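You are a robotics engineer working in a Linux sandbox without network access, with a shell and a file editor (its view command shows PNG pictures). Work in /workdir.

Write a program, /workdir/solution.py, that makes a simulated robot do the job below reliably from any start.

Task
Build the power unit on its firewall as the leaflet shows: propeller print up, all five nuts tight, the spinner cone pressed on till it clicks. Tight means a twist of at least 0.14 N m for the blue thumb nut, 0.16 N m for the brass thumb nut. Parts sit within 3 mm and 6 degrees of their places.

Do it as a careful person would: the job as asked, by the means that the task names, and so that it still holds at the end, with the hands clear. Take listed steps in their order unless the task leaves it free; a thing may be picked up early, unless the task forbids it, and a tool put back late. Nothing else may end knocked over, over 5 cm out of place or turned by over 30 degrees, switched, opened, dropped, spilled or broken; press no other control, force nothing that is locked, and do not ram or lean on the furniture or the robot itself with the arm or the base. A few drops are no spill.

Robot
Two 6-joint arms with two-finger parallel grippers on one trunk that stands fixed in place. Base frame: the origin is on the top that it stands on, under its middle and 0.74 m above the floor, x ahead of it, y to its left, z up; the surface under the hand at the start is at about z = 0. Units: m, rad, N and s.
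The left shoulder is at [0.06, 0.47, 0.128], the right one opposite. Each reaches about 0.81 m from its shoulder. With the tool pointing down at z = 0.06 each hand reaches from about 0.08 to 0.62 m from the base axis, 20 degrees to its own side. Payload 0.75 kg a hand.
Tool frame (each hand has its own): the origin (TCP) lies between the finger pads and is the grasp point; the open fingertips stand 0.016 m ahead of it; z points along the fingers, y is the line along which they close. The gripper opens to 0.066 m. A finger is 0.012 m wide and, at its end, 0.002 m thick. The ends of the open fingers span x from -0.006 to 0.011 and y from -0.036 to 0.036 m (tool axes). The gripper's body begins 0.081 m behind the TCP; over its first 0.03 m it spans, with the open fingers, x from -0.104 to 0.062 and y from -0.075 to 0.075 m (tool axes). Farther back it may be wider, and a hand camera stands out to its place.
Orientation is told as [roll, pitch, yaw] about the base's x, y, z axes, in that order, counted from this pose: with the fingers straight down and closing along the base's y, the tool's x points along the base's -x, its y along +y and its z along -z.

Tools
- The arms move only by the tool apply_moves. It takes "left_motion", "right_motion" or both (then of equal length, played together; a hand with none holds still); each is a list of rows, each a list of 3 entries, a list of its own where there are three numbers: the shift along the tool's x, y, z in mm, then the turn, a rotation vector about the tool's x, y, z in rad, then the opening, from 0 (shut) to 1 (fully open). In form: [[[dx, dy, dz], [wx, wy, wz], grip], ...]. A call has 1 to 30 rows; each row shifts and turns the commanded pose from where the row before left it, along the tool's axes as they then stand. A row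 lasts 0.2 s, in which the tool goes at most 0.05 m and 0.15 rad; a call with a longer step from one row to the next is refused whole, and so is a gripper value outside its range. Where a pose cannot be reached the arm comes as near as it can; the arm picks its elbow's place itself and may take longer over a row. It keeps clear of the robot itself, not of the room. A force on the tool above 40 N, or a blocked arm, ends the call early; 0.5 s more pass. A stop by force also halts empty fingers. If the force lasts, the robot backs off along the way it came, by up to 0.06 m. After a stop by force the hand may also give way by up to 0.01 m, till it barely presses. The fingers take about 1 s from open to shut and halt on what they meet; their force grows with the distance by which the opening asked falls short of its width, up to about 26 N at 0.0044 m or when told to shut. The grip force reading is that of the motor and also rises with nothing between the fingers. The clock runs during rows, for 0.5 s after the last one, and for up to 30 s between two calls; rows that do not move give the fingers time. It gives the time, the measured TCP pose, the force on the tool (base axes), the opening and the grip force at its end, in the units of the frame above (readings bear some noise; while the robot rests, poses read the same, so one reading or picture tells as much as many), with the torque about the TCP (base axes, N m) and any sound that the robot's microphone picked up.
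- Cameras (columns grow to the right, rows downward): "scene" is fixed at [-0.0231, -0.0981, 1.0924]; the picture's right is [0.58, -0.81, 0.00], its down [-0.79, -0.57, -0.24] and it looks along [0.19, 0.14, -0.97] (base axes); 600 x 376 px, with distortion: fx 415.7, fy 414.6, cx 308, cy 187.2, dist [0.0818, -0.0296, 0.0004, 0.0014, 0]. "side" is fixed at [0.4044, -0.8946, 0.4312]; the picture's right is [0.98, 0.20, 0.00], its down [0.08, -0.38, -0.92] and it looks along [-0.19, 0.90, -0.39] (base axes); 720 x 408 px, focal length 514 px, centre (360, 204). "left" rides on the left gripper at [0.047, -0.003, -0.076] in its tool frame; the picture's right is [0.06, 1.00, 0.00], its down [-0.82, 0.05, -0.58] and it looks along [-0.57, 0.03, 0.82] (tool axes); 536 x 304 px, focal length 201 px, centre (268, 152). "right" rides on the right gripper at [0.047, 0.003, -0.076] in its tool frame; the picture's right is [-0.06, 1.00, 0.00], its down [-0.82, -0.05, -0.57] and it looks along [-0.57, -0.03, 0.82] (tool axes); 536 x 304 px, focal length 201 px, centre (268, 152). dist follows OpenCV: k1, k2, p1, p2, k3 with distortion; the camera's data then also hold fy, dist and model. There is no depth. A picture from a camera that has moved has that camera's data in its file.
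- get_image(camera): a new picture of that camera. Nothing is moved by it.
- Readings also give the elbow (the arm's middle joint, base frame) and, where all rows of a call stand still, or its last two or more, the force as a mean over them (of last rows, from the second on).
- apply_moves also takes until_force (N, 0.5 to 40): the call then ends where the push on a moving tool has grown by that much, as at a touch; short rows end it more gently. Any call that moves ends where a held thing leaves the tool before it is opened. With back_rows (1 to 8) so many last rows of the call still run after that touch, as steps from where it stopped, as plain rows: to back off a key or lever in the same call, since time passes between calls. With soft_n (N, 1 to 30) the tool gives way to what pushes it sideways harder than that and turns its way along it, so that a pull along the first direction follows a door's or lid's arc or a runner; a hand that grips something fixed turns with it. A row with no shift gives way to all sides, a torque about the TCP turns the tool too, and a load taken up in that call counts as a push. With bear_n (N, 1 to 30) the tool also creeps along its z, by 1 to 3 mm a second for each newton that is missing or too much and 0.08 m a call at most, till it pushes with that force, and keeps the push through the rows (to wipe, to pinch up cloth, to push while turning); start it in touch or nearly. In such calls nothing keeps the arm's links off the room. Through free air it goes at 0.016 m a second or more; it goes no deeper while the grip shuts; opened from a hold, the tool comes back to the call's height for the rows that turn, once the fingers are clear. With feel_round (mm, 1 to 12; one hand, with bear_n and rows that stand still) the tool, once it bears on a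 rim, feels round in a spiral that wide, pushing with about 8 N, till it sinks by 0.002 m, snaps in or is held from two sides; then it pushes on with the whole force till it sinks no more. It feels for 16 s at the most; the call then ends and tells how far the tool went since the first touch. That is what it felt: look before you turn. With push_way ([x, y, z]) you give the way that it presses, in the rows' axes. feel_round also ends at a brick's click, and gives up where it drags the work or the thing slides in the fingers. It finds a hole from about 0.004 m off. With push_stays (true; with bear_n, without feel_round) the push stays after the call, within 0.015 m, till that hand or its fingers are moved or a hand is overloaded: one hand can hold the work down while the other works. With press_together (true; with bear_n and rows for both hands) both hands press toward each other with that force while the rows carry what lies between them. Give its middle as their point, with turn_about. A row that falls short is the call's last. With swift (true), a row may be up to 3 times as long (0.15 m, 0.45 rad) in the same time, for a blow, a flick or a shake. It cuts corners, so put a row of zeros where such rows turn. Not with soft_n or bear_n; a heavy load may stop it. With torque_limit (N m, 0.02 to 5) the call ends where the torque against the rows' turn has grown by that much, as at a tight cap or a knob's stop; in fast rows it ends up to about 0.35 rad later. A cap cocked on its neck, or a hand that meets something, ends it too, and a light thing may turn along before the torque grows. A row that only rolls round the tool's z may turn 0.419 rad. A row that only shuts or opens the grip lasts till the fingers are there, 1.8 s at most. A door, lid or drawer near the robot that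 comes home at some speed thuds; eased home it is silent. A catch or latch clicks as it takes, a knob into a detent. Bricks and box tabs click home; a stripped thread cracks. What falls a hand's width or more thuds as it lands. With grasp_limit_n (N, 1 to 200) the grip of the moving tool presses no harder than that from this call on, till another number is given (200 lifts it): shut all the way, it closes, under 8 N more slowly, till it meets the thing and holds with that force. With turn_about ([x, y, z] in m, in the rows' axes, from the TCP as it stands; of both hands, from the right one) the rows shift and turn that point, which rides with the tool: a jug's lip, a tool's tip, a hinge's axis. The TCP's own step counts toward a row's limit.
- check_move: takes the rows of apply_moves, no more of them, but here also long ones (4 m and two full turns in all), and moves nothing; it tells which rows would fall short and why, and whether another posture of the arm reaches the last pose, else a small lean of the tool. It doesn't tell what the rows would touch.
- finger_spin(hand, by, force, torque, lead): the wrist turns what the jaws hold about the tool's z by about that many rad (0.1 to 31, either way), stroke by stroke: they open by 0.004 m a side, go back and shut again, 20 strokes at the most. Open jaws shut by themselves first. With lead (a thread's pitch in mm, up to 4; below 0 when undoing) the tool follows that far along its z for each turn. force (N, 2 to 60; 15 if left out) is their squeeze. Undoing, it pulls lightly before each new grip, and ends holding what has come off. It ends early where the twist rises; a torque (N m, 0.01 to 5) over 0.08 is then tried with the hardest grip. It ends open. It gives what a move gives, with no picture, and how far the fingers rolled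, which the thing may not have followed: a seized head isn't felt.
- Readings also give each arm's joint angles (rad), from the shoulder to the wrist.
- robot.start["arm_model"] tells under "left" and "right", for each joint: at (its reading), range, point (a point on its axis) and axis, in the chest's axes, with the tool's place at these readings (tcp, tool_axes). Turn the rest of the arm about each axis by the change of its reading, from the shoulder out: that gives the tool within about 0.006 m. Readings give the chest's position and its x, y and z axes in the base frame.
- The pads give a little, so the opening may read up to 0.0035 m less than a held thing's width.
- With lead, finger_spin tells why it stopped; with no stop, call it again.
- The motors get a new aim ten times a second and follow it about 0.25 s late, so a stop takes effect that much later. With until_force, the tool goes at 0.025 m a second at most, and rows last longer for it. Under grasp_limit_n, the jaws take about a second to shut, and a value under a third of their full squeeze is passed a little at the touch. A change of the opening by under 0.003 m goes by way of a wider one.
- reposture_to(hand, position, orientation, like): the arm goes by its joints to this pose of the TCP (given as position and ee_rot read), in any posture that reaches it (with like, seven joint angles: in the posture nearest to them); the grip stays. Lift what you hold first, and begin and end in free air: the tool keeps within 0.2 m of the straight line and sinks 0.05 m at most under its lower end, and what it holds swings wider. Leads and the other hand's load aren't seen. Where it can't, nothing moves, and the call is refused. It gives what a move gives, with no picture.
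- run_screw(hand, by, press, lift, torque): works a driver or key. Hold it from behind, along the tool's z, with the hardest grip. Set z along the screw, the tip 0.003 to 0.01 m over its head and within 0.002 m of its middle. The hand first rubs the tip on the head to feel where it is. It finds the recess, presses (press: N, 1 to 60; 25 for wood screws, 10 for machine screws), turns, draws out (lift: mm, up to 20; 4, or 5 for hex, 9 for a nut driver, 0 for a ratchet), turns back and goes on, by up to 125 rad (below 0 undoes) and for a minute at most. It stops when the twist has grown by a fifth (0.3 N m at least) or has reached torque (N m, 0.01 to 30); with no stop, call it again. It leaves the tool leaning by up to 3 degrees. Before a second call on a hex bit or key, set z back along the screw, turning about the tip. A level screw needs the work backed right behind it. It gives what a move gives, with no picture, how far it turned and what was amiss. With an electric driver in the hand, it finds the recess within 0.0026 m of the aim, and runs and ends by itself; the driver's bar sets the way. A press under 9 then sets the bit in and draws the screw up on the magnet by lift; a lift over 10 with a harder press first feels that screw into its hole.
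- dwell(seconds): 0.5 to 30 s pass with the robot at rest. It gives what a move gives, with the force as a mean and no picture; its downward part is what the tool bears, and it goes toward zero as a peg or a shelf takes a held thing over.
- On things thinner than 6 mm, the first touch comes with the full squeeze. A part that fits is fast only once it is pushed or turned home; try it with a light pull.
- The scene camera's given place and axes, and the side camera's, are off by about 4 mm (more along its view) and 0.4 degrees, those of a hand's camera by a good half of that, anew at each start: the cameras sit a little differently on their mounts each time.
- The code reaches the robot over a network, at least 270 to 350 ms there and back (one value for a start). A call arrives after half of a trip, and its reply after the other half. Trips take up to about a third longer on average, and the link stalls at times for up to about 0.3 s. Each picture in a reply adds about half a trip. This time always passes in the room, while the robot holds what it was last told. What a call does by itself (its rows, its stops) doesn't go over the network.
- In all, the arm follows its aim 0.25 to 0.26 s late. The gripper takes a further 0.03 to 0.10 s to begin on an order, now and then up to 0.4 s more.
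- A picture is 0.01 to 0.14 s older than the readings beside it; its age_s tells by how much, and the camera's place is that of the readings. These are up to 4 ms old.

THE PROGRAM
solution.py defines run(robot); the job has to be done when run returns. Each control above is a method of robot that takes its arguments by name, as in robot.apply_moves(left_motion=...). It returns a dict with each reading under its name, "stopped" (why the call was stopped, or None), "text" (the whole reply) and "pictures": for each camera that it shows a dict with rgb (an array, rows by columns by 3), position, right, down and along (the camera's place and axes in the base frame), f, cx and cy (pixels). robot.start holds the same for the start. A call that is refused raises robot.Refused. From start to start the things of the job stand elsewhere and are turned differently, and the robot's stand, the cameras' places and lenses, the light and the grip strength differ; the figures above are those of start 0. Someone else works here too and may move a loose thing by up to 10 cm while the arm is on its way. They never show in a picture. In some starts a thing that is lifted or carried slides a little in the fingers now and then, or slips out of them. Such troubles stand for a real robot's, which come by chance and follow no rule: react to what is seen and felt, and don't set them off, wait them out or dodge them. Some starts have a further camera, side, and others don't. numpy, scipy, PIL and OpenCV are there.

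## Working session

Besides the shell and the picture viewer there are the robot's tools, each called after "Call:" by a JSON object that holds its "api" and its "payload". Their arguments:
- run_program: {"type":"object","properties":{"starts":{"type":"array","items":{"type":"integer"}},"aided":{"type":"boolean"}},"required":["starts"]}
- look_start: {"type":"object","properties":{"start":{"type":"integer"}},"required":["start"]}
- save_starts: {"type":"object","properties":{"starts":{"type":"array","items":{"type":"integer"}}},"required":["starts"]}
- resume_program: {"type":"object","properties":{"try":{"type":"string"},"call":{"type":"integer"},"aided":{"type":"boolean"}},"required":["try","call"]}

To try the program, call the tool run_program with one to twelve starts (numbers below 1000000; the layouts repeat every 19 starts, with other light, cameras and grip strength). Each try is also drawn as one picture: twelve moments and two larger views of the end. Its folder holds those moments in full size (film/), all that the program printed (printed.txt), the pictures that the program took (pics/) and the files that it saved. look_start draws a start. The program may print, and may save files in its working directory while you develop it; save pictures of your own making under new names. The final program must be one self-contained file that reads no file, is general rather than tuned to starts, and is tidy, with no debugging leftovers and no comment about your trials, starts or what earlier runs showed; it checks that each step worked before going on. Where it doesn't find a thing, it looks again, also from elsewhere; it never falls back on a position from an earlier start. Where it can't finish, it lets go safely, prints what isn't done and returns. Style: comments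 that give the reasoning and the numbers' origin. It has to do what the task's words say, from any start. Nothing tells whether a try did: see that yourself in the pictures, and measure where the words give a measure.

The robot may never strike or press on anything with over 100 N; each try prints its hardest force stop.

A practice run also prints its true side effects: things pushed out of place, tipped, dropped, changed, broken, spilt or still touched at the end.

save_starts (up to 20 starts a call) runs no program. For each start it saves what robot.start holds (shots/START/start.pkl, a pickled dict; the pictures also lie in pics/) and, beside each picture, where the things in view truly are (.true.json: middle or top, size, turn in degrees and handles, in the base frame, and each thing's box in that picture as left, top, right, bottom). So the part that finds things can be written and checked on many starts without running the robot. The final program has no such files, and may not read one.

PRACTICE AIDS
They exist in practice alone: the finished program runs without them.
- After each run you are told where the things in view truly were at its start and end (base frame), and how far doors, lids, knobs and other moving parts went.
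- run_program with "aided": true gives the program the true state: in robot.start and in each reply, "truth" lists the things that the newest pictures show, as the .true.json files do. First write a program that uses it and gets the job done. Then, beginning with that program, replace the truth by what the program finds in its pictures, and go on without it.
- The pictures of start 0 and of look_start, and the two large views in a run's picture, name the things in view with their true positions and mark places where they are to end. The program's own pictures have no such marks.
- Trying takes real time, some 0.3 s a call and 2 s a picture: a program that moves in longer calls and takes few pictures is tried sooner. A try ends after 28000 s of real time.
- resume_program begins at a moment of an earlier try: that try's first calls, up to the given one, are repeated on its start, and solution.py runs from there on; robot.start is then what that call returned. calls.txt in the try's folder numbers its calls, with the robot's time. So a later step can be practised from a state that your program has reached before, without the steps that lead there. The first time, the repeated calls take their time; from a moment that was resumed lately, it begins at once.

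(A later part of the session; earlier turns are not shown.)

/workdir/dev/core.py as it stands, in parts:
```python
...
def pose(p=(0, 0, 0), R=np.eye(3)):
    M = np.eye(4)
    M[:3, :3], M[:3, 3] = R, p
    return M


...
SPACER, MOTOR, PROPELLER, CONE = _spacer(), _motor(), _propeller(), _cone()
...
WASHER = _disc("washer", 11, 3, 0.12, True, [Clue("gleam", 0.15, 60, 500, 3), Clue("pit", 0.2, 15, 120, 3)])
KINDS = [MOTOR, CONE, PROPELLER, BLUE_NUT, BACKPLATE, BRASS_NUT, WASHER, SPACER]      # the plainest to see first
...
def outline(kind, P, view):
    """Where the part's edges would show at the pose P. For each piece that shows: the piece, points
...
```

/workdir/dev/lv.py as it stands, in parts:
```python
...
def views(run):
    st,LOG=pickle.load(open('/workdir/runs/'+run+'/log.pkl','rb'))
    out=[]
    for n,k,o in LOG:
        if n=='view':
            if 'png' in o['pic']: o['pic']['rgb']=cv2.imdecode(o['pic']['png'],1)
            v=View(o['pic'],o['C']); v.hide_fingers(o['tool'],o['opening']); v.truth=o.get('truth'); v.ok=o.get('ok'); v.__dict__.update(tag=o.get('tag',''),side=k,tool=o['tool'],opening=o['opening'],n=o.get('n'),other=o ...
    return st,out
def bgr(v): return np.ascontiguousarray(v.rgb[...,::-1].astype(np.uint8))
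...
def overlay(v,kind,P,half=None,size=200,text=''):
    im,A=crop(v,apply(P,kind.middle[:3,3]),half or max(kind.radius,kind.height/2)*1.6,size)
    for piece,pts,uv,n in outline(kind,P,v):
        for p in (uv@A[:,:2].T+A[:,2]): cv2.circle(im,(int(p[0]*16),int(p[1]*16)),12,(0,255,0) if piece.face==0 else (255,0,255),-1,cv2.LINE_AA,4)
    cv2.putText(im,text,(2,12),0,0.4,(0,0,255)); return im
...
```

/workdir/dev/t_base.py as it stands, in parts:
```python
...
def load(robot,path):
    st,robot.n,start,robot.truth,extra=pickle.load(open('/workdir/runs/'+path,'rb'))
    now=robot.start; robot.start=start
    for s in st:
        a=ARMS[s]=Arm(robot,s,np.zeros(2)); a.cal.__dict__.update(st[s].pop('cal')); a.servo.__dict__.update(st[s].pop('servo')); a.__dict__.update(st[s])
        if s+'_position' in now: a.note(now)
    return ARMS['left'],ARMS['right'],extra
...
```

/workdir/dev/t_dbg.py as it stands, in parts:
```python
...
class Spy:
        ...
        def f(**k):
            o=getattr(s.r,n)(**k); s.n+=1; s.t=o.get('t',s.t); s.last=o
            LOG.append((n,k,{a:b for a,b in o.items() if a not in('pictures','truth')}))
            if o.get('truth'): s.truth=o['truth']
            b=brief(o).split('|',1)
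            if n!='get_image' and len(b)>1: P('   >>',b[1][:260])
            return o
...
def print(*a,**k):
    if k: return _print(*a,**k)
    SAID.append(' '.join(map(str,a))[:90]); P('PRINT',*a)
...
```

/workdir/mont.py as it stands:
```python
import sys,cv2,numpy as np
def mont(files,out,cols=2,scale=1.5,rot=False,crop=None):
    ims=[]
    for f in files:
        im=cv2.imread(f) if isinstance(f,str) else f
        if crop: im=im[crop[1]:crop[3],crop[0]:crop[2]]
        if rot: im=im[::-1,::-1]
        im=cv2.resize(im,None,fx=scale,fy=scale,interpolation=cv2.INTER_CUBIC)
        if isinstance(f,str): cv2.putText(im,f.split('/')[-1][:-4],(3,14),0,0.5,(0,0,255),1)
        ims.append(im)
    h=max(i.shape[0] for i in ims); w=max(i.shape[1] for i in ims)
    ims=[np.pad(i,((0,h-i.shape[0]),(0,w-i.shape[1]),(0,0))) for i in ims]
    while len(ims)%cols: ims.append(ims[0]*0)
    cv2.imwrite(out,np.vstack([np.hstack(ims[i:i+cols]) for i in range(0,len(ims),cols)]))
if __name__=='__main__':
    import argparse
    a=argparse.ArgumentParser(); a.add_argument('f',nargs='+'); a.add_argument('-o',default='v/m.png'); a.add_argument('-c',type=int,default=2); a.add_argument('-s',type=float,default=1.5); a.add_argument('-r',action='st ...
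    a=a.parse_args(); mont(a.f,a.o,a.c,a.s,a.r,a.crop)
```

```bash
cd /workdir && cat > dev/f6.py <<'E'
import sys,re,glob
for d in sorted(glob.glob('runs/%s_start*'%sys.argv[1])):
    out=''
    for l in open(d+'/out.txt'):
        w=l.split()
        if 'STEP' in l: out+=' |'+l.split('STEP')[1].strip()[:5]+':'
        elif ' plan ASIDE' in l: out+='a'
        elif ' pressed ' in l: out+='+' if 'True' in l else '-'
        elif 'NOT SEEN' in l: out+='?'
        elif 'HUNT' in l: out+='h'
        elif 'PRINT' in l and 'built' not in l: out+='!'
        elif 'SCREW' in l: out+='s'
        elif 'END' in l: out+=' END %s calls t=%s cpu=%s'%tuple(w[:3])
    print(d[-2:],out)
E
python3 dev/f6.py 015; grep -h "on_pin at\|on_pin None" runs/015_start{76,86,92,88}/out.txt | cut -c1-130 | head -70
```

```text
76  |space:++++ |motor:+ |blue :++a-++ss!sss!s!s |backp:--+ |prope:+ |washe:+ |brass:+s |cone:a+ END 903 calls t=1773 cpu=47
77  |space:++++ |motor:+ |blue :++++s!s!s!s!!! END 402 calls t=824 cpu=29
80  |space:++-++ |motor:!h+ |blue :a!a!a!a!a!a!a!!! END 292 calls t=651 cpu=32
81  |space:ah!+++a+ |motor:+ |blue :++++sss!s!s!ss!s |backp:+ |prope:+ |washe:+ |brass:+s |cone:a+ END 845 calls t=1629 cpu=48
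82  |space:++!h++ |motor:a+ |blue :a++++s!s!s!s!!! END 463 calls t=968 cpu=36
85  |space:++++ |motor:a+ |blue :++a++ss!s!s!s!!! END 516 calls t=1023 cpu=37
86  |space:++++ |motor:+ |blue :+aa+++ssss |backp:+ |prope:+ |washe:+ |brass:+s |cone:a+ END 754 calls t=1520 cpu=44
88  |space:++++ |motor:+ |blue :!h-+aaa+a++sss!s?s!s? |backp:---+ |prope:+ |washe:+ |brass:+s |cone:-!!!!!!!!! END 934 calls t=1924 cpu=60
89  |space:++++ |motor:+ |blue :+aa+a+!h+ss!s!s!s!!! END 587 calls t=1194 cpu=34
90  |space:++++ |motor:!h+ |blue :++++ssss |backp:+ |prope:+ |washe:+ |brass:+s!s!s!s!!!! END 788 calls t=1526 cpu=42
91  |space:++a++ |motor:+ |blue :++++ss!sss |backp:+ |prope:aa+ |washe:-!!!!!!!!! END 722 calls t=1492 cpu=78
92  |space:++++ |motor:!h+ |blue :++---+-+ssss |backp:+ |prope:+ |washe:+ |brass:+s |cone:a+ END 828 calls t=1640 cpu=45
92 209 14   on_pin at [-36.8, 36.8, 47.2] tilt 0.2 ERR [0.2, -0.2, 0.2] true tilt 0 
120 263 15   on_pin at [37.2, 36.9, 47.7] tilt 0.2 ERR [0.2, -0.1, 0.7] true tilt 0 
147 322 18   on_pin at [37.4, -36.7, 46.3] tilt 0.0 ERR [0.4, -0.7, -0.7] true tilt 0 
177 378 20   on_pin at [-36.9, -37.2, 48.4] tilt 0.4 ERR [0.1, 0.8, 1.4] true tilt 0 
204 429 22   on_pin at [-0.3, -0.1, 99.4] tilt 0.6 yaw -0.1 ERR [-0.3, 0.9, 1.4] true tilt 0 dyaw -0.1 
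230 485 24   on_pin at [-36.9, 37.3, 75.1] tilt 0.4 ERR [0.1, 0.3, 1.1] true tilt 0 
256 534 25   on_pin at [37.3, 36.8, 75.4] tilt 0.0 ERR [0.3, -0.2, 1.4] true tilt 0 
313 656 29   on_pin at [36.9, -37.6, 75.1] tilt 0.1 ERR [-0.1, -0.6, 1.1] true tilt 0 
340 709 30   on_pin at [-37.0, -36.7, 75.8] tilt 0.3 ERR [0.0, 0.3, 1.8] true tilt 0 
401 828 31   on_pin at [-36.7, -37.3, 69.4] tilt 0.2 ERR [0.3, -0.3, 0.4] true tilt 0 
488 983 32   on_pin at [37.0, -37.7, 69.1] tilt 0.4 ERR [-0.0, 0.3, 0.1] true tilt 0 
577 1148 33   on_pin at [38.2, 38.2, 68.7] tilt 0.6 ERR [0.2, -0.8, -0.3] true tilt 0 
630 1254 34   on_pin at [-36.7, 37.0, 71.4] tilt 0.2 ERR [-0.7, -0.0, 2.4] true tilt 0 
654 1289 34   on_pin at [-36.7, 37.2, 71.4] tilt 0.0 ERR [-0.7, 0.2, 2.4] true tilt 0 
684 1332 35   on_pin at [-36.6, 37.3, 71.3] tilt 0.2 ERR [-0.6, 0.3, 2.3] true tilt 0 
727 1408 36   on_pin at [1.2, 0.5, 104.0] tilt 0.2 ERR [0.2, 0.5, -1.0] true tilt 0 
753 1460 38   on_pin at [0.7, 0.3, 113.9] tilt 1.1 yaw 89.5 ERR [-1.3, 0.3, 1.9] true tilt 0 dyaw -0.5 
779 1506 39   on_pin at [0.8, -0.6, 122.0] tilt 0.1 ERR [-0.2, -0.6, 3.0] true tilt 0 
801 1559 43   on_pin at [1.6, 0.7, 135.9] tilt 0.2 ERR [-0.4, 0.7, 0.9] true tilt 0 
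856 1667 44   on_pin at [1.3, -0.4, 127.9] tilt 0.2 ERR [-0.7, -0.4, 0.9] true tilt 0 
902 1768 47   on_pin at [0.9, 0.1, 134.8] tilt 0.7 yaw 90.0 ERR [-0.1, 0.1, -0.2] true tilt 0 dyaw -0.0 
87 196 13   on_pin at [-37.0, 36.9, 48.9] tilt 0.5 ERR [0.0, -0.1, 1.9] true tilt 0 
111 243 14   on_pin at [37.2, 37.3, 46.2] tilt 0.3 ERR [0.2, -0.7, -0.8] true tilt 0 
138 295 16   on_pin at [-37.0, -37.1, 49.4] tilt 0.5 ERR [-0.0, -0.1, 2.4] true tilt 0 
161 341 17   on_pin at [37.3, -36.8, 49.9] tilt 0.3 ERR [0.3, 0.2, 2.9] true tilt 0 
186 389 19   on_pin at [0.1, -0.7, 98.0] tilt 0.3 yaw -0.3 ERR [0.1, -0.7, 0.0] true tilt 0 dyaw -0.3 
212 441 20   on_pin at [-36.7, 37.4, 75.3] tilt 0.5 ERR [0.3, 0.4, 1.3] true tilt 0 
275 575 24   on_pin at [36.9, 37.3, 75.6] tilt 0.5 ERR [-0.1, 0.3, 1.6] true tilt 0 
299 620 26   on_pin at [-37.2, -37.3, 74.0] tilt 0.6 ERR [-0.2, -0.3, 0.0] true tilt 0 
323 665 28   on_pin at [37.2, -37.0, 74.8] tilt 0.7 ERR [0.2, 0.0, 0.8] true tilt 0 
380 771 28   on_pin at [37.3, -37.0, 69.3] tilt 0.5 ERR [0.3, -0.0, 0.3] true tilt 0 
438 883 29   on_pin at [-36.9, -37.0, 69.5] tilt 0.4 ERR [0.1, 0.0, 0.5] true tilt 0 
499 1001 30   on_pin at [37.4, 37.1, 69.8] tilt 0.3 ERR [0.4, 0.1, 0.8] true tilt 0 
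556 1109 30   on_pin at [-36.8, 36.9, 69.2] tilt 0.6 ERR [0.2, -0.1, 0.2] true tilt 0 
582 1159 33   on_pin at [0.2, 0.4, 104.0] tilt 0.1 ERR [0.2, 0.4, -1.0] true tilt 0 
604 1206 34   on_pin at [-0.4, 0.1, 114.6] tilt 1.3 yaw 90.0 ERR [-0.4, 0.1, 2.6] true tilt 0 dyaw -0.0 
629 1252 36   on_pin at [-0.1, -0.2, 120.2] tilt 0.1 ERR [0.9, 0.8, 1.2] true tilt 0 
651 1296 40   on_pin at [-0.1, -0.5, 135.2] tilt 0.3 ERR [-0.1, -0.5, 0.2] true tilt 0 
705 1403 40   on_pin at [-0.6, -0.1, 127.5] tilt 0.4 ERR [0.4, -0.1, 0.5] true tilt 0 
753 1515 44   on_pin at [-0.4, -0.1, 135.4] tilt 0.4 yaw 90.0 ERR [0.6, 0.9, 0.4] true tilt 0 dyaw 0.0 
119 266 14   on_pin at [-36.5, 37.4, 47.5] tilt 0.3 ERR [-0.5, 0.4, 0.5] true tilt 0 
146 318 15   on_pin at [37.1, 36.9, 48.4] tilt 0.1 ERR [0.1, -0.1, 1.4] true tilt 0 
173 373 17   on_pin at [37.4, -37.1, 48.4] tilt 0.0 ERR [-0.6, -0.1, 1.4] true tilt 0 
202 426 18   on_pin at [-36.6, -37.2, 48.3] tilt 0.0 ERR [-0.6, -0.2, 1.3] true tilt 0 
249 531 23   on_pin at [-0.2, -0.4, 99.3] tilt 0.2 yaw -0.2 ERR [-0.2, 0.6, 1.3] true tilt 0 dyaw -0.2 
276 582 25   on_pin at [-36.8, 37.4, 75.1] tilt 0.4 ERR [0.2, 0.4, 1.1] true tilt 0 
303 636 26   on_pin at [37.0, 37.0, 75.2] tilt 0.2 ERR [0.0, 0.0, 1.2] true tilt 0 
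357 738 30   on_pin at [37.3, -37.5, 74.3] tilt 0.5 ERR [0.3, -0.5, 0.3] true tilt 0 
390 800 32   on_pin at [-37.0, -36.3, 75.1] tilt 0.5 ERR [-0.0, 0.7, 1.1] true tilt 0 
448 914 33   on_pin at [-36.8, -37.3, 69.7] tilt 0.3 ERR [0.2, -0.3, 0.7] true tilt 0 
508 1024 33   on_pin at [37.2, -37.3, 69.6] tilt 0.1 ERR [0.2, -0.3, 0.6] true tilt 0 
566 1136 34   on_pin at [37.1, 36.9, 70.2] tilt 0.4 ERR [0.1, -0.1, 1.2] true tilt 0 
623 1243 34   on_pin at [-37.0, 37.0, 70.4] tilt 0.3 ERR [0.0, -0.0, 1.4] true tilt 0 
650 1293 36   on_pin at [0.6, 0.1, 104.3] tilt 0.1 ERR [0.6, 0.1, -0.7] true tilt 0 
676 1339 38   on_pin at [0.2, -0.0, 114.1] tilt 1.2 yaw 89.3 ERR [0.2, -0.0, 2.1] true tilt 0 dyaw 0.3 
700 1382 40   on_pin at [0.5, 0.1, 120.0] tilt 0.3 ERR [-0.5, 0.1, 1.0] true tilt 0 
723 1426 42   on_pin at [-0.1, -0.6, 135.1] tilt 0.3 ERR [-0.1, 0.4, 0.1] true tilt 0 
779 1531 43   on_pin at [0.1, -0.9, 128.0] tilt 0.1 ERR [0.1, 0.1, 1.0] true tilt 0 
827 1635 45   on_pin at [0.1, -0.3, 134.7] tilt 0.3 yaw -90.7 ERR [0.1, -0.3, -0.3] true tilt 0 dyaw 0.3 
127 293 20   on_pin at [36.9, 37.2, 48.1] tilt 0.2 ERR [-0.1, -0.8, 1.1] true tilt 0 
151 342 22   on_pin at [-36.8, 37.2, 48.4] tilt 0.4 ERR [0.2, 0.2, 1.4] true tilt 0 
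182 404 24   on_pin at [37.4, -36.6, 47.2] tilt 0.1 ERR [0.4, -0.6, 0.2] true tilt 0 
207 448 25   on_pin at [-37.1, -36.6, 47.4] tilt 0.2 ERR [-0.1, -0.6, 0.4] true tilt 0 
233 502 28   on_pin at [-0.2, 0.0, 98.7] tilt 0.7 yaw -0.0 ERR [-0.2, 0.0, 0.7] true tilt 0 dyaw -0.0 
285 627 33   on_pin at [37.1, 36.8, 77.1] tilt 0.4 ERR [-1.9, 1.8, 0.1] true tilt 34 
376 838 39   on_pin at [-36.8, 37.4, 74.5] tilt 0.2 ERR [0.2, 0.4, 0.5] true tilt 0 
422 938 44   on_pin at [37.1, -37.3, 73.3] tilt 0.4 ERR [0.1, -0.3, -0.7] true tilt 0 
450 993 47   on_pin at [-37.4, -36.8, 74.9] tilt 0.4 ERR [-0.4, 0.2, 0.9] true tilt 0 
508 1107 48   on_pin at [-36.7, -37.2, 69.9] tilt 0.5 ERR [0.3, -0.2, 0.9] true tilt 0 
575 1233 48   on_pin at [36.7, -37.4, 69.2] tilt 0.3 ERR [0.7, 0.6, 0.2] true tilt 0 
```

```bash
cd /workdir && awk '$1>=225 && $1<=300' runs/015_start92/out.txt | grep -v "look " | cut -c1-170 | head -120
```

```text
225 485 22   inspected at [139.5, 274.7, 51.0] tilt 0.0 yaw -10.4 ERR [0.5, -0.3, 0.0] true tilt 0 dyaw -0.4
225 485 23   plan direct left cost 0.6 lean 6/6 goal [0.0, 0.0, 59.0] tilt 0 q [1.09, 0.67, 0.89, -0.06, 1.47, 0.23]
229 497 23      fit take [0.75] merit 67 d [-0.0, -0.1, 0.3] [-0.6, -0.3, 0.0]
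230 500 23      glide to z 44.0 off [1.3, -0.5, 0.8] F [2.7, -1.3, 4.1]
231 501 23      glide to z 38.0 off [0.3, 0.0, 0.9] F [2.9, -0.1, 3.1]
233 506 23   taken opening 0.0408 pinch [2.1, 0.0, 11.5]
235 510 23      fit gauge [0.83] merit 67 d [0.2, -0.3, 0.0] [-0.6, -0.5, -0.2]
235 510 23      fit gauge [0.84] merit 67 d [0.2, -0.3, 0.0] [-0.7, -0.6, -0.3]
235 510 23   gauged at [1.6, 0.0, 141.6] tilt 1.1 yaw -0.2 ERR [-0.4, 0.0, -0.4] true tilt 1 dyaw -0.2 bias [0.1, 0.4, -0.2]
237 513 23      glide to z 82.0 off [1.4, 0.5, 2.6] F [1.2, -0.8, 1.8]
238 515 23      glide to z 79.0 off [1.3, -0.4, 2.2] F [1.7, -3.4, 1.8]
239 516 23      glide to z 78.0 off [0.7, 0.5, -0.1] F [2.3, -5.1, 1.4]
240 517 23      glide to z 77.0 off [0.4, 0.1, -0.0] F [2.2, -3.9, 1.4]
241 518 23      glide to z 77.0 off [0.0, 0.5, 1.4] F [-8.1, 15.7, -5.2]
242 520 23      glide to z 69.0 off [0.6, -1.2, 5.4] F [3.6, -6.5, 12.8]
243 522 23      bear 3 6.0 off [0.3, -0.4, 1.3] F [0.1, 1.0, 2.6]
244 525 23      bear 2 14.3 off [0.4, -0.4, -5.7] F [0.3, -0.5, 2.9]
245 527 23      bear 6 7.3 off [0.7, -0.6, -10.1] F [0.6, 0.4, 7.4]
245 527 23   pressed True [0.7, -0.6, -0.1]
249 531 23      fit on_pin [0.77] merit 72 d [-0.2, -0.5, 1.3] [-0.2, -0.0, -0.2]
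249 531 23   on_pin at [-0.2, -0.4, 99.3] tilt 0.2 yaw -0.2 ERR [-0.2, 0.6, 1.3] true tilt 0 dyaw -0.2 
249 531 23 STEP blue nut
249 531 23 INSPECT blue nut
253 542 24   inspected at [156.1, 403.1, 5.9] tilt 0.0 ERR [0.1, 0.1, -0.1] true tilt 0
253 542 25   plan direct left cost 0.9 lean 0/0 goal [-37.2, 37.2, 68.0] tilt 0 q [1.11, 0.54, 1.16, -0.03, 1.43, -0.01]
256 551 25      fit take [0.7] merit 38 d [0.1, 0.1, 0.1] [0.1, -0.2, 0.0]
257 553 25      glide to z 14.0 off [-1.4, -1.3, -1.0] F [3.2, -1.4, 4.2]
258 554 25      glide to z 8.0 off [-0.8, -1.2, -0.3] F [-9.2, 1.0, -0.9]
259 556 25      glide to z 8.0 off [-0.4, -1.2, -0.1] F [-8.2, 1.1, 0.1]
260 557 25      glide to z 8.0 off [-0.0, -0.6, 0.1] F [-7.4, 0.1, 0.1]
262 561 25   taken opening 0.0185 pinch [2.9, 0.0, 12.0]
264 566 25      fit gauge [0.61] merit 20 d [0.1, -0.0, 1.0] [0.1, 0.1, 0.1]
264 566 25      fit gauge [0.62] merit 22 d [-0.4, 0.7, 2.3] [1.5, 1.0, -3.7]
264 566 25   gauged at [-34.6, 40.8, 103.3] tilt 0.8 ERR [0.4, -0.2, 1.3] true tilt 1 bias [0.0, 0.5, -0.1]
266 569 25      glide to z 82.0 off [1.7, 1.6, -1.3] F [-4.5, 10.1, -1.5]
267 570 25      glide to z 79.0 off [1.7, 1.1, 0.1] F [-4.5, 9.2, 0.2]
268 571 25      glide to z 78.0 off [0.9, 0.5, 0.0] F [3.2, -6.2, 2.6]
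269 573 25      glide to z 77.0 off [0.5, 1.6, -0.9] F [3.2, -5.5, 2.1]
270 574 25      glide to z 77.0 off [0.8, 0.7, -0.6] F [-5.6, 11.4, -2.6]
271 575 25      glide to z 69.0 off [1.1, 0.2, 2.9] F [2.1, -3.4, 3.5]
272 578 25      bear 2 6.9 off [0.6, -0.0, -0.4] F [1.4, -1.7, 7.0]
272 578 25   pressed True [0.6, -0.0, 0.6]
276 582 25      fit on_pin [0.79] merit 39 d [0.4, 0.2, 1.3] [-0.3, -0.3, 0.7]
276 582 25   on_pin at [-36.8, 37.4, 75.1] tilt 0.4 ERR [0.2, 0.4, 1.1] true tilt 0 
276 582 25 INSPECT blue nut
281 598 26   inspected at [-151.8, 265.0, 17.9] tilt 0.0 ERR [0.2, -0.0, -0.1] true tilt 0
281 598 26   plan direct left cost 0.3 lean 0/0 goal [37.2, 37.2, 68.0] tilt 0 q [0.99, 0.71, 0.87, -0.03, 1.55, -0.13]
284 606 26      fit take [0.74] merit 41 d [0.2, -0.1, 0.1] [-0.4, -0.3, -0.0]
285 609 26      glide to z 26.0 off [0.7, -1.1, 2.1] F [1.6, -1.4, 4.0]
286 610 26      glide to z 20.0 off [1.4, -0.6, 1.9] F [0.9, -1.7, 4.4]
287 612 26      glide to z 20.0 off [0.8, -0.2, 0.5] F [0.2, 0.1, 4.4]
289 616 26   taken opening 0.0182 pinch [2.7, 0.0, 12.0]
291 619 26      fit gauge [0.7] merit 26 d [-0.0, 0.0, 0.3] [0.2, 0.1, -0.2]
291 619 26      fit gauge [0.74] merit 29 d [-0.5, 0.8, 1.3] [2.4, 1.4, 2.0]
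291 619 26   gauged at [36.8, 35.7, 102.2] tilt 1.4 ERR [-0.2, -0.3, 0.2] true tilt 1 bias [-0.0, -0.1, -0.4]
293 623 26      glide to z 81.0 off [0.6, 0.8, -3.0] F [10.4, -15.3, 1.1]
294 624 26      glide to z 77.0 off [0.5, 0.8, -1.1] F [9.5, -13.3, 2.9]
295 625 26      glide to z 77.0 off [0.2, 0.7, -1.3] F [-2.8, 4.2, -4.2]
296 626 26      glide to z 77.0 off [0.2, 0.3, -0.6] F [-2.9, 5.4, -4.3]
297 628 26      glide to z 69.0 off [0.5, -1.1, 5.5] F [6.9, -10.9, 8.0]
298 630 26      bear 3 6.0 off [-0.1, -0.8, -0.4] F [4.2, -6.4, 6.6]
299 632 26      bear 2 3.6 off [-0.1, -0.9, -0.4] F [2.4, -3.2, 5.7]
299 632 26   pressed True [-0.1, -0.9, 0.6]
```

```bash
cd /workdir && awk '$1>=306 && $1<=392' runs/015_start92/out.txt | grep -v "look \|fit " | cut -c1-150; awk '$1>=262 && $1<=286' runs/015_start88/out.txt | cut -c1-150
```

```text
307 648 27   inspected at [-71.8, 278.0, 17.9] tilt 0.0 ERR [0.2, 0.0, -0.1] true tilt 0
307 648 29   plan direct left cost 1.7 lean 18/18 goal [37.2, -37.2, 68.0] tilt 0 q [1.09, 0.71, 0.9, -0.13, 1.22, 0.24]
311 659 29      glide to z 26.0 off [1.3, -0.5, 1.0] F [2.3, 0.0, 3.8]
312 661 29      glide to z 20.0 off [1.6, -0.6, 0.2] F [1.9, 0.0, 4.2]
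313 662 29      glide to z 20.0 off [0.1, -0.1, 0.0] F [2.9, -1.8, -0.4]
315 666 29   taken opening 0.0182 pinch [3.6, 0.0, 11.8]
317 672 29   gauged at [36.7, -35.1, 112.0] tilt 2.4 ERR [-1.3, 0.9, 1.0] true tilt 1 bias [-0.0, 0.4, -0.0]
319 675 29      glide to z 82.0 off [-0.3, 0.8, -2.7] F [6.7, -10.4, 0.0]
320 676 29      glide to z 78.3 off [-0.1, 0.2, -0.6] F [8.2, -13.6, 1.2]
321 678 29      glide to z 69.0 off [0.2, 0.1, 6.8] F [3.0, -7.7, 6.7]
322 680 29      bear 3 6.0 off [0.2, -0.0, 6.8] F [3.3, -7.6, 6.8]
322 680 29   pressed False [0.2, -0.0, 7.8]
324 682 29   gauged at [37.8, -38.4, 129.3] tilt 2.6 ERR [-1.2, 1.6, 1.3] true tilt 2 bias [0.1, 0.2, -0.5]
326 686 29      glide to z 82.0 off [-0.5, -1.2, 5.3] F [1.3, -3.6, 3.1]
327 688 29      glide to z 79.0 off [-0.5, -0.6, 3.6] F [0.6, -4.2, 4.1]
328 690 29      glide to z 78.0 off [-0.4, 0.2, 1.7] F [-1.5, 1.4, 1.3]
329 691 29      glide to z 78.0 off [0.5, -0.1, 2.4] F [-7.4, 13.7, -3.0]
330 692 29      glide to z 78.0 off [0.7, -0.4, 1.5] F [2.6, -4.8, 2.7]
331 694 29      glide to z 69.0 off [2.2, -2.4, 6.3] F [4.9, -10.7, 12.5]
332 696 29      bear 3 6.0 off [1.7, -1.4, 6.3] F [1.8, -3.8, 7.5]
332 696 29   pressed False [1.7, -1.4, 7.3]
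334 698 29   gauged at [38.1, -39.4, 122.3] tilt 9.0 ERR [-0.9, 0.6, 1.3] true tilt 8 bias [-0.0, 0.4, -0.3]
336 702 29      glide to z 82.0 off [-0.2, 0.2, 0.2] F [4.7, -9.1, 0.2]
337 704 29      glide to z 79.0 off [0.5, -0.1, 0.6] F [4.5, -6.7, 1.4]
338 705 29      glide to z 78.0 off [0.3, 0.1, 0.5] F [3.8, -5.1, 1.3]
339 706 29      glide to z 69.0 off [2.4, -2.5, 6.4] F [2.5, -5.0, 11.8]
340 709 29      bear 3 6.0 off [2.2, -2.6, 6.4] F [2.7, -4.4, 7.4]
340 709 29   pressed False [3.4, -2.6, 7.4]
342 711 29   gauged at [39.4, -39.0, 118.5] tilt 3.0 ERR [-0.6, 1.0, 0.5] true tilt 2 bias [-0.1, 0.3, -0.4]
344 714 29      glide to z 82.0 off [-0.1, -0.8, 1.7] F [1.3, -1.1, 3.0]
345 716 29      glide to z 79.0 off [-0.3, -0.9, 1.4] F [1.6, -3.5, 3.5]
346 717 29      glide to z 78.0 off [-0.3, -0.1, 1.3] F [1.6, -3.4, 4.6]
347 719 29      glide to z 69.0 off [-0.4, 0.2, 0.8] F [1.1, -2.9, 2.7]
348 721 29      bear 2 4.8 off [-0.6, 0.0, -0.1] F [-1.3, 2.0, 7.5]
348 721 29   pressed True [-0.6, 1.2, 0.9]
357 738 30   on_pin at [37.3, -37.5, 74.3] tilt 0.5 ERR [0.3, -0.5, 0.3] true tilt 0 
357 738 30 INSPECT blue nut
362 752 30   inspected at [-130.8, 196.0, 17.9] tilt 0.0 ERR [0.2, -0.0, -0.1] true tilt 0
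362 752 31   plan direct left cost 0.5 lean 6/6 goal [-37.2, -37.2, 68.0] tilt 0 q [1.17, 0.75, 0.8, -0.05, 1.48, 0.05]
366 763 31      glide to z 26.0 off [-0.0, 0.2, 0.4] F [0.6, -2.0, 3.8]
367 764 31      glide to z 20.0 off [-0.2, -0.1, 0.8] F [1.1, -2.2, 4.6]
369 768 31   taken opening 0.018 pinch [1.8, 0.0, 12.1]
371 772 31   gauged at [-35.2, -37.8, 102.1] tilt 1.0 ERR [-0.2, 0.2, 0.1] true tilt 1 bias [-0.2, 0.1, -0.4]
373 775 31      glide to z 79.3 off [-0.1, -0.5, -3.9] F [8.1, -17.9, 1.4]
374 776 31      glide to z 77.0 off [-0.3, 0.3, -5.3] F [8.1, -18.1, 1.3]
375 778 31      glide to z 77.0 off [-0.3, 0.3, -5.2] F [8.1, -17.9, -0.2]
376 779 31      glide to z 77.0 off [0.0, -0.3, 1.7] F [-2.7, 7.8, -4.6]
377 781 31      glide to z 69.0 off [0.7, -0.9, 5.9] F [4.2, -12.6, 4.0]
378 783 31      bear 3 6.0 off [0.7, -0.7, 5.8] F [3.7, -8.6, 6.1]
378 783 31   pressed False [0.7, -0.7, 6.8]
380 785 32   gauged at [-36.0, -37.1, 120.0] tilt 2.2 ERR [0.0, -0.1, -0.0] true tilt 2 bias [0.3, 0.2, -0.4]
382 789 32      glide to z 82.0 off [0.1, -0.7, 0.2] F [3.1, -5.0, 2.9]
383 790 32      glide to z 79.0 off [0.3, -0.7, 1.3] F [0.9, -3.6, 3.3]
384 792 32      glide to z 78.0 off [-0.1, 0.1, -0.2] F [3.2, -5.9, 2.7]
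385 793 32      glide to z 69.0 off [0.3, 0.6, -0.3] F [1.7, -4.9, 8.6]
386 795 32      bear 2 3.7 off [0.2, 0.5, -0.4] F [1.4, -4.4, 5.7]
386 795 32   pressed True [0.2, 0.5, 0.6]
390 800 32   on_pin at [-37.0, -36.3, 75.1] tilt 0.5 ERR [-0.0, 0.7, 1.1] true tilt 0 
390 800 32 SCREW blue nut [-37.2, -37.2, 68.0]
263 590 33   taken opening 0.0182 pinch [2.2, 0.0, 11.3]
265 595 33      fit gauge [0.73] merit 31 d [-0.4, 0.5, -0.1] [0.1, 0.1, -0.1]
265 595 33      fit gauge [0.84] merit 41 d [-1.6, 1.7, 1.3] [1.3, 1.3, -5.4]
265 595 33   gauged at [36.8, 38.1, 102.0] tilt 2.2 ERR [-1.2, 1.1, 2.0] true tilt 0 bias [-0.1, -0.4, 0.0]
267 599 33      glide to z 78.9 off [0.1, 0.1, -1.1] F [9.9, -13.8, 1.5]
268 601 33      glide to z 69.0 off [0.7, -0.8, 8.0] F [8.4, -12.1, 6.5]
269 603 33      bear 3 6.0 off [1.0, -1.2, 8.0] F [7.5, -10.4, 6.5]
269 603 33   pressed False [1.0, -1.2, 9.0]
271 605 33      fit gauge [0.81] merit 39 d [-0.1, 0.2, 0.2] [-0.0, -0.0, -0.1]
271 605 33      fit gauge [0.83] merit 41 d [-0.3, 0.4, 0.5] [0.0, 0.3, 4.1]
271 605 33   gauged at [38.0, 36.0, 122.1] tilt 2.5 ERR [-2.0, 1.0, 1.1] true tilt 4 bias [-0.2, -0.2, -0.3]
273 609 33      glide to z 82.0 off [-0.3, -0.7, 1.3] F [2.8, -3.9, 3.2]
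274 610 33      glide to z 79.0 off [-0.6, 0.0, 0.2] F [2.9, -4.2, 4.0]
275 612 33      glide to z 78.0 off [-0.0, -0.2, 2.8] F [-9.3, 13.2, -2.1]
276 613 33      glide to z 78.0 off [0.6, -0.8, 2.0] F [3.1, -6.0, 2.5]
277 614 33      glide to z 78.0 off [-0.0, -0.0, -0.2] F [4.4, -6.0, 3.3]
278 616 33      glide to z 69.0 off [1.3, -1.3, 6.3] F [5.1, -7.8, 11.6]
279 618 33      bear 3 6.0 off [-0.0, -0.5, 2.4] F [0.4, -1.4, 5.4]
280 620 33      bear 2 6.4 off [-0.2, -0.1, 1.2] F [0.8, -1.3, 5.6]
281 622 33      bear 6 5.2 off [-0.1, -0.6, 0.5] F [0.3, -1.6, 10.0]
281 622 33   pressed True [-0.1, -0.6, 1.5]
285 627 33      fit on_pin [0.5] merit 18 d [-0.1, -0.4, 3.3] [-0.1, -0.4, 0.5]
285 627 33   on_pin at [37.1, 36.8, 77.1] tilt 0.4 ERR [-1.9, 1.8, 0.1] true tilt 34 
285 627 33 INSPECT blue nut
```

```bash
cd /workdir && awk '$1>=899' runs/015_start88/out.txt | grep -v "look " | cut -c1-170 | head -60; awk '$1>=660' runs/015_start91/out.txt | grep -v "look " | cut -c1-170 | head -60
```

```text
899 1836 57      fit on_pin [0.69] merit 40 d [-0.4, -1.1, 0.5] [-0.1, 0.2, -0.0]
899 1836 57   on_pin at [-0.4, -1.1, 127.3] tilt 0.2 ERR [-0.4, -0.1, 0.3] true tilt 0 
899 1836 57    state propeller at [0.1, -0.2, 112.3] tilt 0.8 yaw 90.5 ERR [0.1, 0.8, 0.3] true tilt 0 dyaw 1.5
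899 1836 57 STEP cone
899 1836 57 INSPECT cone
903 1847 58   inspected at [-105.9, -426.7, 39.0] tilt 0.0 yaw 95.0 ERR [0.1, 0.3, -1.0] true tilt 0 dyaw 0.0
903 1847 58   plan direct right cost 0.7 lean 0/0 goal [0.0, 0.0, 107.0] tilt 0 q [0.91, 0.62, 0.8, 0.01, 1.71, -0.7]
906 1855 58      fit take [0.6] merit 29 d [-0.0, 0.2, 0.2] [0.7, -0.0, -0.0]
907 1858 58      glide to z 34.0 off [-0.2, 0.9, 1.0] F [1.3, 0.6, 4.4]
908 1859 58      glide to z 28.0 off [0.5, 0.7, 1.0] F [1.4, 0.3, 4.9]
910 1864 58   taken opening 0.0475 pinch [1.5, 0.0, 12.4]
912 1870 58      fit gauge [0.36] merit 4 d [-0.3, 0.0, 1.5] [-0.2, -0.0, -0.1]
912 1870 59      fit gauge [0.38] merit 5 d [-0.3, -0.2, 2.0] [-0.1, 0.0, -7.4]
912 1870 59   gauged at [0.5, 0.2, 174.5] tilt 0.1 yaw -90.0 ERR [0.5, -1.8, 0.5] true tilt 0 dyaw 4.0 bias [-0.5, -0.7, -0.1]
914 1874 59      glide to z 143.2 off [-0.1, -0.8, -4.4] F [9.9, 13.5, 3.9]
915 1875 59      glide to z 139.0 off [-0.2, 0.3, -3.2] F [9.6, 12.7, 2.2]
916 1876 59      glide to z 131.0 off [-0.1, 0.3, -4.2] F [10.7, 13.6, 3.4]
917 1878 59      glide to z 112.0 off [-0.3, -0.4, -1.5] F [9.9, 13.3, 3.7]
918 1880 59      bear 6 6.5 off [0.2, 0.1, -2.7] F [7.8, 10.8, 7.6]
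919 1882 59      bear 12 5.3 off [0.6, 0.7, -2.8] F [5.7, 8.4, 13.1]
920 1884 59      bear 20 5.2 off [1.2, 1.8, -2.8] F [3.3, 5.0, 20.1]
921 1886 59      bear 30 5.2 off [2.0, 3.3, -3.1] F [0.3, 1.1, 31.2]
921 1886 59   pressed False [2.0, 3.3, 1.9]
922 1889 59 PRINT the fingers don't hold the cone; trying again
922 1889 59   RECOVER 0.0422
923 1893 59 PRINT the fingers don't hold the cone; trying again
923 1893 59   RECOVER 0.0422
924 1894 59 PRINT the fingers don't hold the cone; trying again
924 1894 59   RECOVER 0.0422
925 1896 59 PRINT the fingers don't hold the cone; trying again
925 1896 59   RECOVER 0.0422
926 1898 60 PRINT the fingers don't hold the cone; trying again
926 1898 60   RECOVER 0.0422
927 1900 60 PRINT the fingers don't hold the cone; trying again
927 1900 60   RECOVER 0.0422
928 1901 60 PRINT the fingers don't hold the cone; trying again
928 1901 60 PRINT Stopped: the cone could not be put on.
929 1908 60      bear 3 75.0 off [-223.0, 6.3, -61.7] F [0.0, 0.9, 3.2]
930 1915 60      bear 3 75.0 off [-222.8, 8.7, -98.7] F [0.3, 2.5, 4.5]
934 1924 60 PRINT Not done: cone.
934 1924 60 END
660 1301 35      fit on_pin [0.63] merit 29 d [0.1, 0.1, 2.0] [0.8, -0.2, 0.6]
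660 1301 35   on_pin at [0.1, 0.1, 114.5] tilt 0.9 yaw 90.6 ERR [0.1, 0.1, 2.5] true tilt 0 dyaw -0.4 
660 1301 35    state propeller at [0.1, 0.1, 114.5] tilt 0.9 yaw 90.6 ERR [0.1, 0.1, 2.5] true tilt 0 dyaw -0.4
660 1301 35 STEP washer
660 1301 35 INSPECT washer
665 1315 36   inspected at [-109.4, -234.9, 23.5] tilt 0.0 ERR [0.6, 0.1, -0.5] true tilt 0
665 1315 37   plan direct left cost 2.5 lean 24/24 goal [0.0, 0.0, 118.0] tilt 0 q [0.84, 0.23, 1.54, 0.14, 0.99, -0.55]
669 1328 38      fit take [0.73] merit 20 d [-0.6, 0.0, -0.0] [-0.1, -0.1, -0.0]
670 1330 38      glide to z 29.5 off [0.4, 1.8, -0.9] F [-4.5, 16.9, -0.1]
671 1332 38      glide to z 23.5 off [0.7, 0.3, 2.4] F [1.6, -5.0, 3.1]
672 1333 38      glide to z 23.5 off [0.4, 0.4, 1.5] F [2.7, -6.1, 3.9]
673 1334 38      glide to z 23.5 off [0.4, 0.9, 0.4] F [0.8, -5.3, 2.2]
675 1338 38   taken opening 0.0204 pinch [0.4, 0.0, 11.3]
677 1342 38      fit gauge [0.99] merit 19 d [-0.0, 0.1, -0.7] [0.0, 0.0, 0.0]
677 1342 38      fit gauge [0.6] merit 8 d [0.0, -0.0, -5.2] [20.6, 5.2, -0.5]
677 1342 38   gauged at [-1.3, -2.9, 153.9] tilt 1.0 ERR [-0.3, 0.1, -0.1] true tilt 1 bias [-0.2, -0.1, 0.0]
679 1346 38      glide to z 144.0 off [-1.4, -0.6, 0.5] F [-6.8, 7.4, -2.0]
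680 1347 38      glide to z 141.0 off [-0.8, 0.9, -2.2] F [1.2, -3.1, 3.7]
681 1348 38      glide to z 139.0 off [0.1, -0.1, 0.3] F [-6.8, 7.5, -2.9]
682 1350 38      glide to z 131.0 off [1.0, -1.1, 4.5] F [1.4, -0.7, 13.8]
683 1352 38      bear 3 6.0 off [0.3, -1.3, 3.3] F [-0.4, 1.3, 7.0]
683 1352 38   pressed False [0.3, -1.3, 16.3]
685 1354 38      fit gauge [0.47] merit 5 d [-0.1, 0.2, -1.9] [0.1, 0.0, -0.0]
685 1354 38      fit gauge [0.69] merit 10 d [-0.1, 0.2, -3.6] [28.5, 7.8, 4.2]
685 1354 38   gauged at [-0.0, -1.5, 156.7] tilt 28.6 ERR [-0.0, -1.5, -4.3] true tilt 13 bias [-0.2, 0.0, -0.1]
685 1354 38 PRINT the washer has turned in the fingers; trying again
685 1354 38   RECOVER 0.0204
687 1360 40      fit gauge [0.69] merit 10 d [-0.0, -0.0, -0.1] [0.1, -0.0, 0.0]
687 1360 40      fit gauge [0.64] merit 9 d [0.8, 1.4, 0.1] [19.0, -12.3, 3.0]
687 1360 40   gauged at [-148.7, 0.6, 109.5] tilt 22.6 ERR [-0.7, -1.4, -3.5] true tilt 7 bias [-0.3, -0.3, 0.1]
689 1365 40      glide to z 23.4 off [1.1, -1.1, 2.1] F [0.6, -0.8, 3.9]
690 1367 40      bear 2 8.0 off [1.5, -1.4, -4.2] F [1.8, -0.8, 4.5]
693 1372 40   put down
693 1372 40 INSPECT washer
697 1381 41   inspected at [-149.5, 0.0, 15.0] tilt 10.0 ERR [0.5, 0.0, 1.0] true tilt 0
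697 1381 47 PRINT no hand can take the washer where it lies; trying again
697 1381 47   RECOVER 0.0659
697 1381 47 INSPECT washer
703 1408 48   inspected at [-149.9, 0.2, 15.1] tilt 10.8 ERR [0.1, 0.2, 1.1] true tilt 0
703 1408 54 PRINT no hand can take the washer where it lies; trying again
703 1408 54   RECOVER 0.0659
703 1408 54 INSPECT washer
707 1423 54   inspected at [-149.7, 0.2, 14.9] tilt 12.4 ERR [0.3, 0.2, 0.9] true tilt 0
707 1423 59 PRINT no hand can take the washer where it lies; trying again
707 1423 59   RECOVER 0.0659
707 1423 59 INSPECT washer
711 1438 59   inspected at [-149.7, 0.3, 15.7] tilt 10.6 ERR [0.3, 0.3, 1.7] true tilt 0
711 1438 65 PRINT no hand can take the washer where it lies; trying again
711 1438 65   RECOVER 0.0659
711 1438 65 INSPECT washer
715 1454 65   inspected at [-149.8, 0.0, 15.0] tilt 8.5 ERR [0.2, 0.0, 1.0] true tilt 0
715 1454 72 PRINT no hand can take the washer where it lies; trying again
715 1454 72   RECOVER 0.0659
715 1454 72 INSPECT washer
720 1477 73   inspected at [-149.4, -0.1, 16.0] tilt 10.9 ERR [0.6, -0.1, 2.0] true tilt 0
720 1477 78 PRINT no hand can take the washer where it lies; trying again
720 1477 78 PRINT Stopped: the washer could not be put on.
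722 1492 78 PRINT Not done: washer, brass nut, cone.
722 1492 78 END
```

```bash
cd /workdir && cat dev/lv.py; ls dev/*.py | wc -l; cat dev/mont.py 2>/dev/null | head -20
```

```text
import sys; sys.path.insert(0,'/workdir/dev'); sys.path.insert(0,'/workdir')
from core import *
from mont import mont
import pickle
np.set_printoptions(precision=2,suppress=True,linewidth=220)
def views(run):
    st,LOG=pickle.load(open('/workdir/runs/'+run+'/log.pkl','rb'))
    out=[]
    for n,k,o in LOG:
        if n=='view':
            if 'png' in o['pic']: o['pic']['rgb']=cv2.imdecode(o['pic']['png'],1)
            v=View(o['pic'],o['C']); v.hide_fingers(o['tool'],o['opening']); v.truth=o.get('truth'); v.ok=o.get('ok'); v.__dict__.update(tag=o.get('tag',''),side=k,tool=o['tool'],opening=o['opening'],n=o.get('n'),other=o.get('other')); out.append(v)
    return st,out
def bgr(v): return np.ascontiguousarray(v.rgb[...,::-1].astype(np.uint8))
def crop(v,p,half,size=240,gain=1):
    uv=v.project(np.array(p,float)); s=size/(2*half*v.f/max(((np.array(p)-v.C[:3,3])@v.C[:3,2]),0.02))
    A=np.array([[s,0,size/2-s*uv[0]],[0,s,size/2-s*uv[1]]])
    im=cv2.warpAffine(np.clip(bgr(v)*float(gain),0,255).astype(np.uint8),A,(size,size),flags=cv2.INTER_CUBIC)
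    return im,A
def truths(st,name):
    s=[t for t in st['truth'] if 'stand' in t['name']][0]
    return [(np.array(t['centre'])-np.r_[s['centre'][:2],0],t) for t in st['truth'] if name in t['name']]
def ortho(v,T,a,b,c,ra,rb,s,step,gain=1.2,flip=False):
    A,B=np.meshgrid(np.arange(ra[0],ra[1],1/s),np.arange(rb[0],rb[1],1/s))
    if flip: B=B[::-1]
    P=np.zeros(A.shape+(3,)); P[...,a]=A*MM; P[...,b]=B*MM; P[...,3-a-b]=c*MM
    uv=v.project(apply(T,P)).astype(np.float32)
    im=np.clip(cv2.remap(v.rgb,uv,None,cv2.INTER_CUBIC)[...,::-1]*gain,0,255).astype(np.uint8).copy(); o=im.copy()
    for x in range(int(np.ceil(ra[0]/step))*step,ra[1],step):
        cv2.line(o,(int((x-ra[0])*s),0),(int((x-ra[0])*s),2000),(255,0,255) if x==0 else (0,200,0),1)
        for i in (im,o): cv2.putText(i,str(x),(int((x-ra[0])*s)+2,12),0,0.4,(255,0,0))
    for x in range(int(np.ceil(rb[0]/step))*step,rb[1],step):
        y=int((x-rb[0])*s); y=im.shape[0]-1-y if flip else y
        cv2.line(o,(0,y),(2000,y),(255,0,255) if x==0 else (0,200,0),1)
        for i in (im,o): cv2.putText(i,str(x),(2,y-2),0,0.4,(255,0,0))
    return cv2.addWeighted(im,0.6,o,0.4,0)
def side(v,p,*a,**k):
    return ortho(v,pose(p,turn((bearing(p-v.C[:3,3])-np.pi/2)*EZ)),0,2,0,*a,flip=True,**k)

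import glob
def runs(p): return sorted(r.split('/')[-1] for r in glob.glob('/workdir/runs/'+p+'*'))
def seen(st,v,name):
    s=[t for t in st['truth'] if 'stand' in t['name']][0]
    return [(np.array(t['centre'])-np.r_[s['centre'][:2],0],t) for t in v.truth if name in t['name']]
def cell_for(st):
    class R: start=st
    c=Cell(R); s=[t for t in st['truth'] if 'stand' in t['name']][0]['centre']
    for a in c.arms: a.cal.x[6:8]=-np.array(s[:2])
    c.fixed=fixed_solids(c.arms); return c
ALL=lambda: runs('013')+runs('014')
NAME={SPACER:'spacer',MOTOR:'electric',BLUE_NUT:'blue',BACKPLATE:'backplate',PROPELLER:'wooden',WASHER:'washer',BRASS_NUT:'brass',CONE:'cone'}
KN={v:k for k,v in NAME.items()}
def overlay(v,kind,P,half=None,size=200,text=''):
    im,A=crop(v,apply(P,kind.middle[:3,3]),half or max(kind.radius,kind.height/2)*1.6,size)
    for piece,pts,uv,n in outline(kind,P,v):
        for p in (uv@A[:,:2].T+A[:,2]): cv2.circle(im,(int(p[0]*16),int(p[1]*16)),12,(0,255,0) if piece.face==0 else (255,0,255),-1,cv2.LINE_AA,4)
    cv2.putText(im,text,(2,12),0,0.4,(0,0,255)); return im
def closeups(st,V,kind):
    for i,v in enumerate(V[:-1]):
        if NAME[kind] in v.tag and v.tag.endswith('0') and V[i+1].tag.endswith('1'):
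            c=seen(st,V[i+1],NAME[kind])
            if c: yield [v,V[i+1]],min(c,key=lambda c:length(v.project(c[0])-[268,90])+length(V[i+1].project(c[0])-[268,90]))
63
```

```bash
cd /workdir && cat mont.py && cat > dev/g1.py <<'E'
from lv import *
import sys
def fits(run):
    st,LOG=pickle.load(open('/workdir/runs/'+run+'/log.pkl','rb'))
    return [(k,o) for n,k,o in LOG if n=='fit']
KIND={k.name:k for k in KINDS}
if __name__=='__main__':
    ims=[]
    st,V=views('015_start88'); F=fits('015_start88')
    v=[v for v in V if v.n==912][0]; f=[o for k,o in F if o['n']==[912]][0]
    im=cv2.resize(bgr(v),None,fx=2,fy=2,interpolation=cv2.INTER_CUBIC)
    for piece,pts,uv,n in outline(CONE,f['pose'],v):
        for p in uv*2+0.5: cv2.circle(im,(int(p[0]),int(p[1])),1,(0,0,255),-1)
    st,V=views('015_start91'); F=fits('015_start91'); row=[]
    for n in (677,685,687):
        v=[v for v in V if v.n==n][0]; f=[o for k,o in F if o['n']==[n]][n!=677]
        row.append(overlay(v,WASHER,f['pose'],0.025,214,str(n)))
    for v in [v for v in V if 693<v.n<=697]: row.append(overlay(v,WASHER,pose([-0.15,0,0.012]),0.025,214,str(v.n)))
    row=np.hstack(row[:5]); cv2.imwrite('/tmp/a.png',np.vstack([im[:,:row.shape[1]],row]))
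E
python3 dev/g1.py
```

```text
import sys,cv2,numpy as np
def mont(files,out,cols=2,scale=1.5,rot=False,crop=None):
    ims=[]
    for f in files:
        im=cv2.imread(f) if isinstance(f,str) else f
        if crop: im=im[crop[1]:crop[3],crop[0]:crop[2]]
        if rot: im=im[::-1,::-1]
        im=cv2.resize(im,None,fx=scale,fy=scale,interpolation=cv2.INTER_CUBIC)
        if isinstance(f,str): cv2.putText(im,f.split('/')[-1][:-4],(3,14),0,0.5,(0,0,255),1)
        ims.append(im)
    h=max(i.shape[0] for i in ims); w=max(i.shape[1] for i in ims)
    ims=[np.pad(i,((0,h-i.shape[0]),(0,w-i.shape[1]),(0,0))) for i in ims]
    while len(ims)%cols: ims.append(ims[0]*0)
    cv2.imwrite(out,np.vstack([np.hstack(ims[i:i+cols]) for i in range(0,len(ims),cols)]))
if __name__=='__main__':
    import argparse
    a=argparse.ArgumentParser(); a.add_argument('f',nargs='+'); a.add_argument('-o',default='v/m.png'); a.add_argument('-c',type=int,default=2); a.add_argument('-s',type=float,default=1.5); a.add_argument('-r',action='store_true'); a.add_argument('--crop',type=lambda s:[int(x) for x in s.split(',')])
    a=a.parse_args(); mont(a.f,a.o,a.c,a.s,a.r,a.crop)
```

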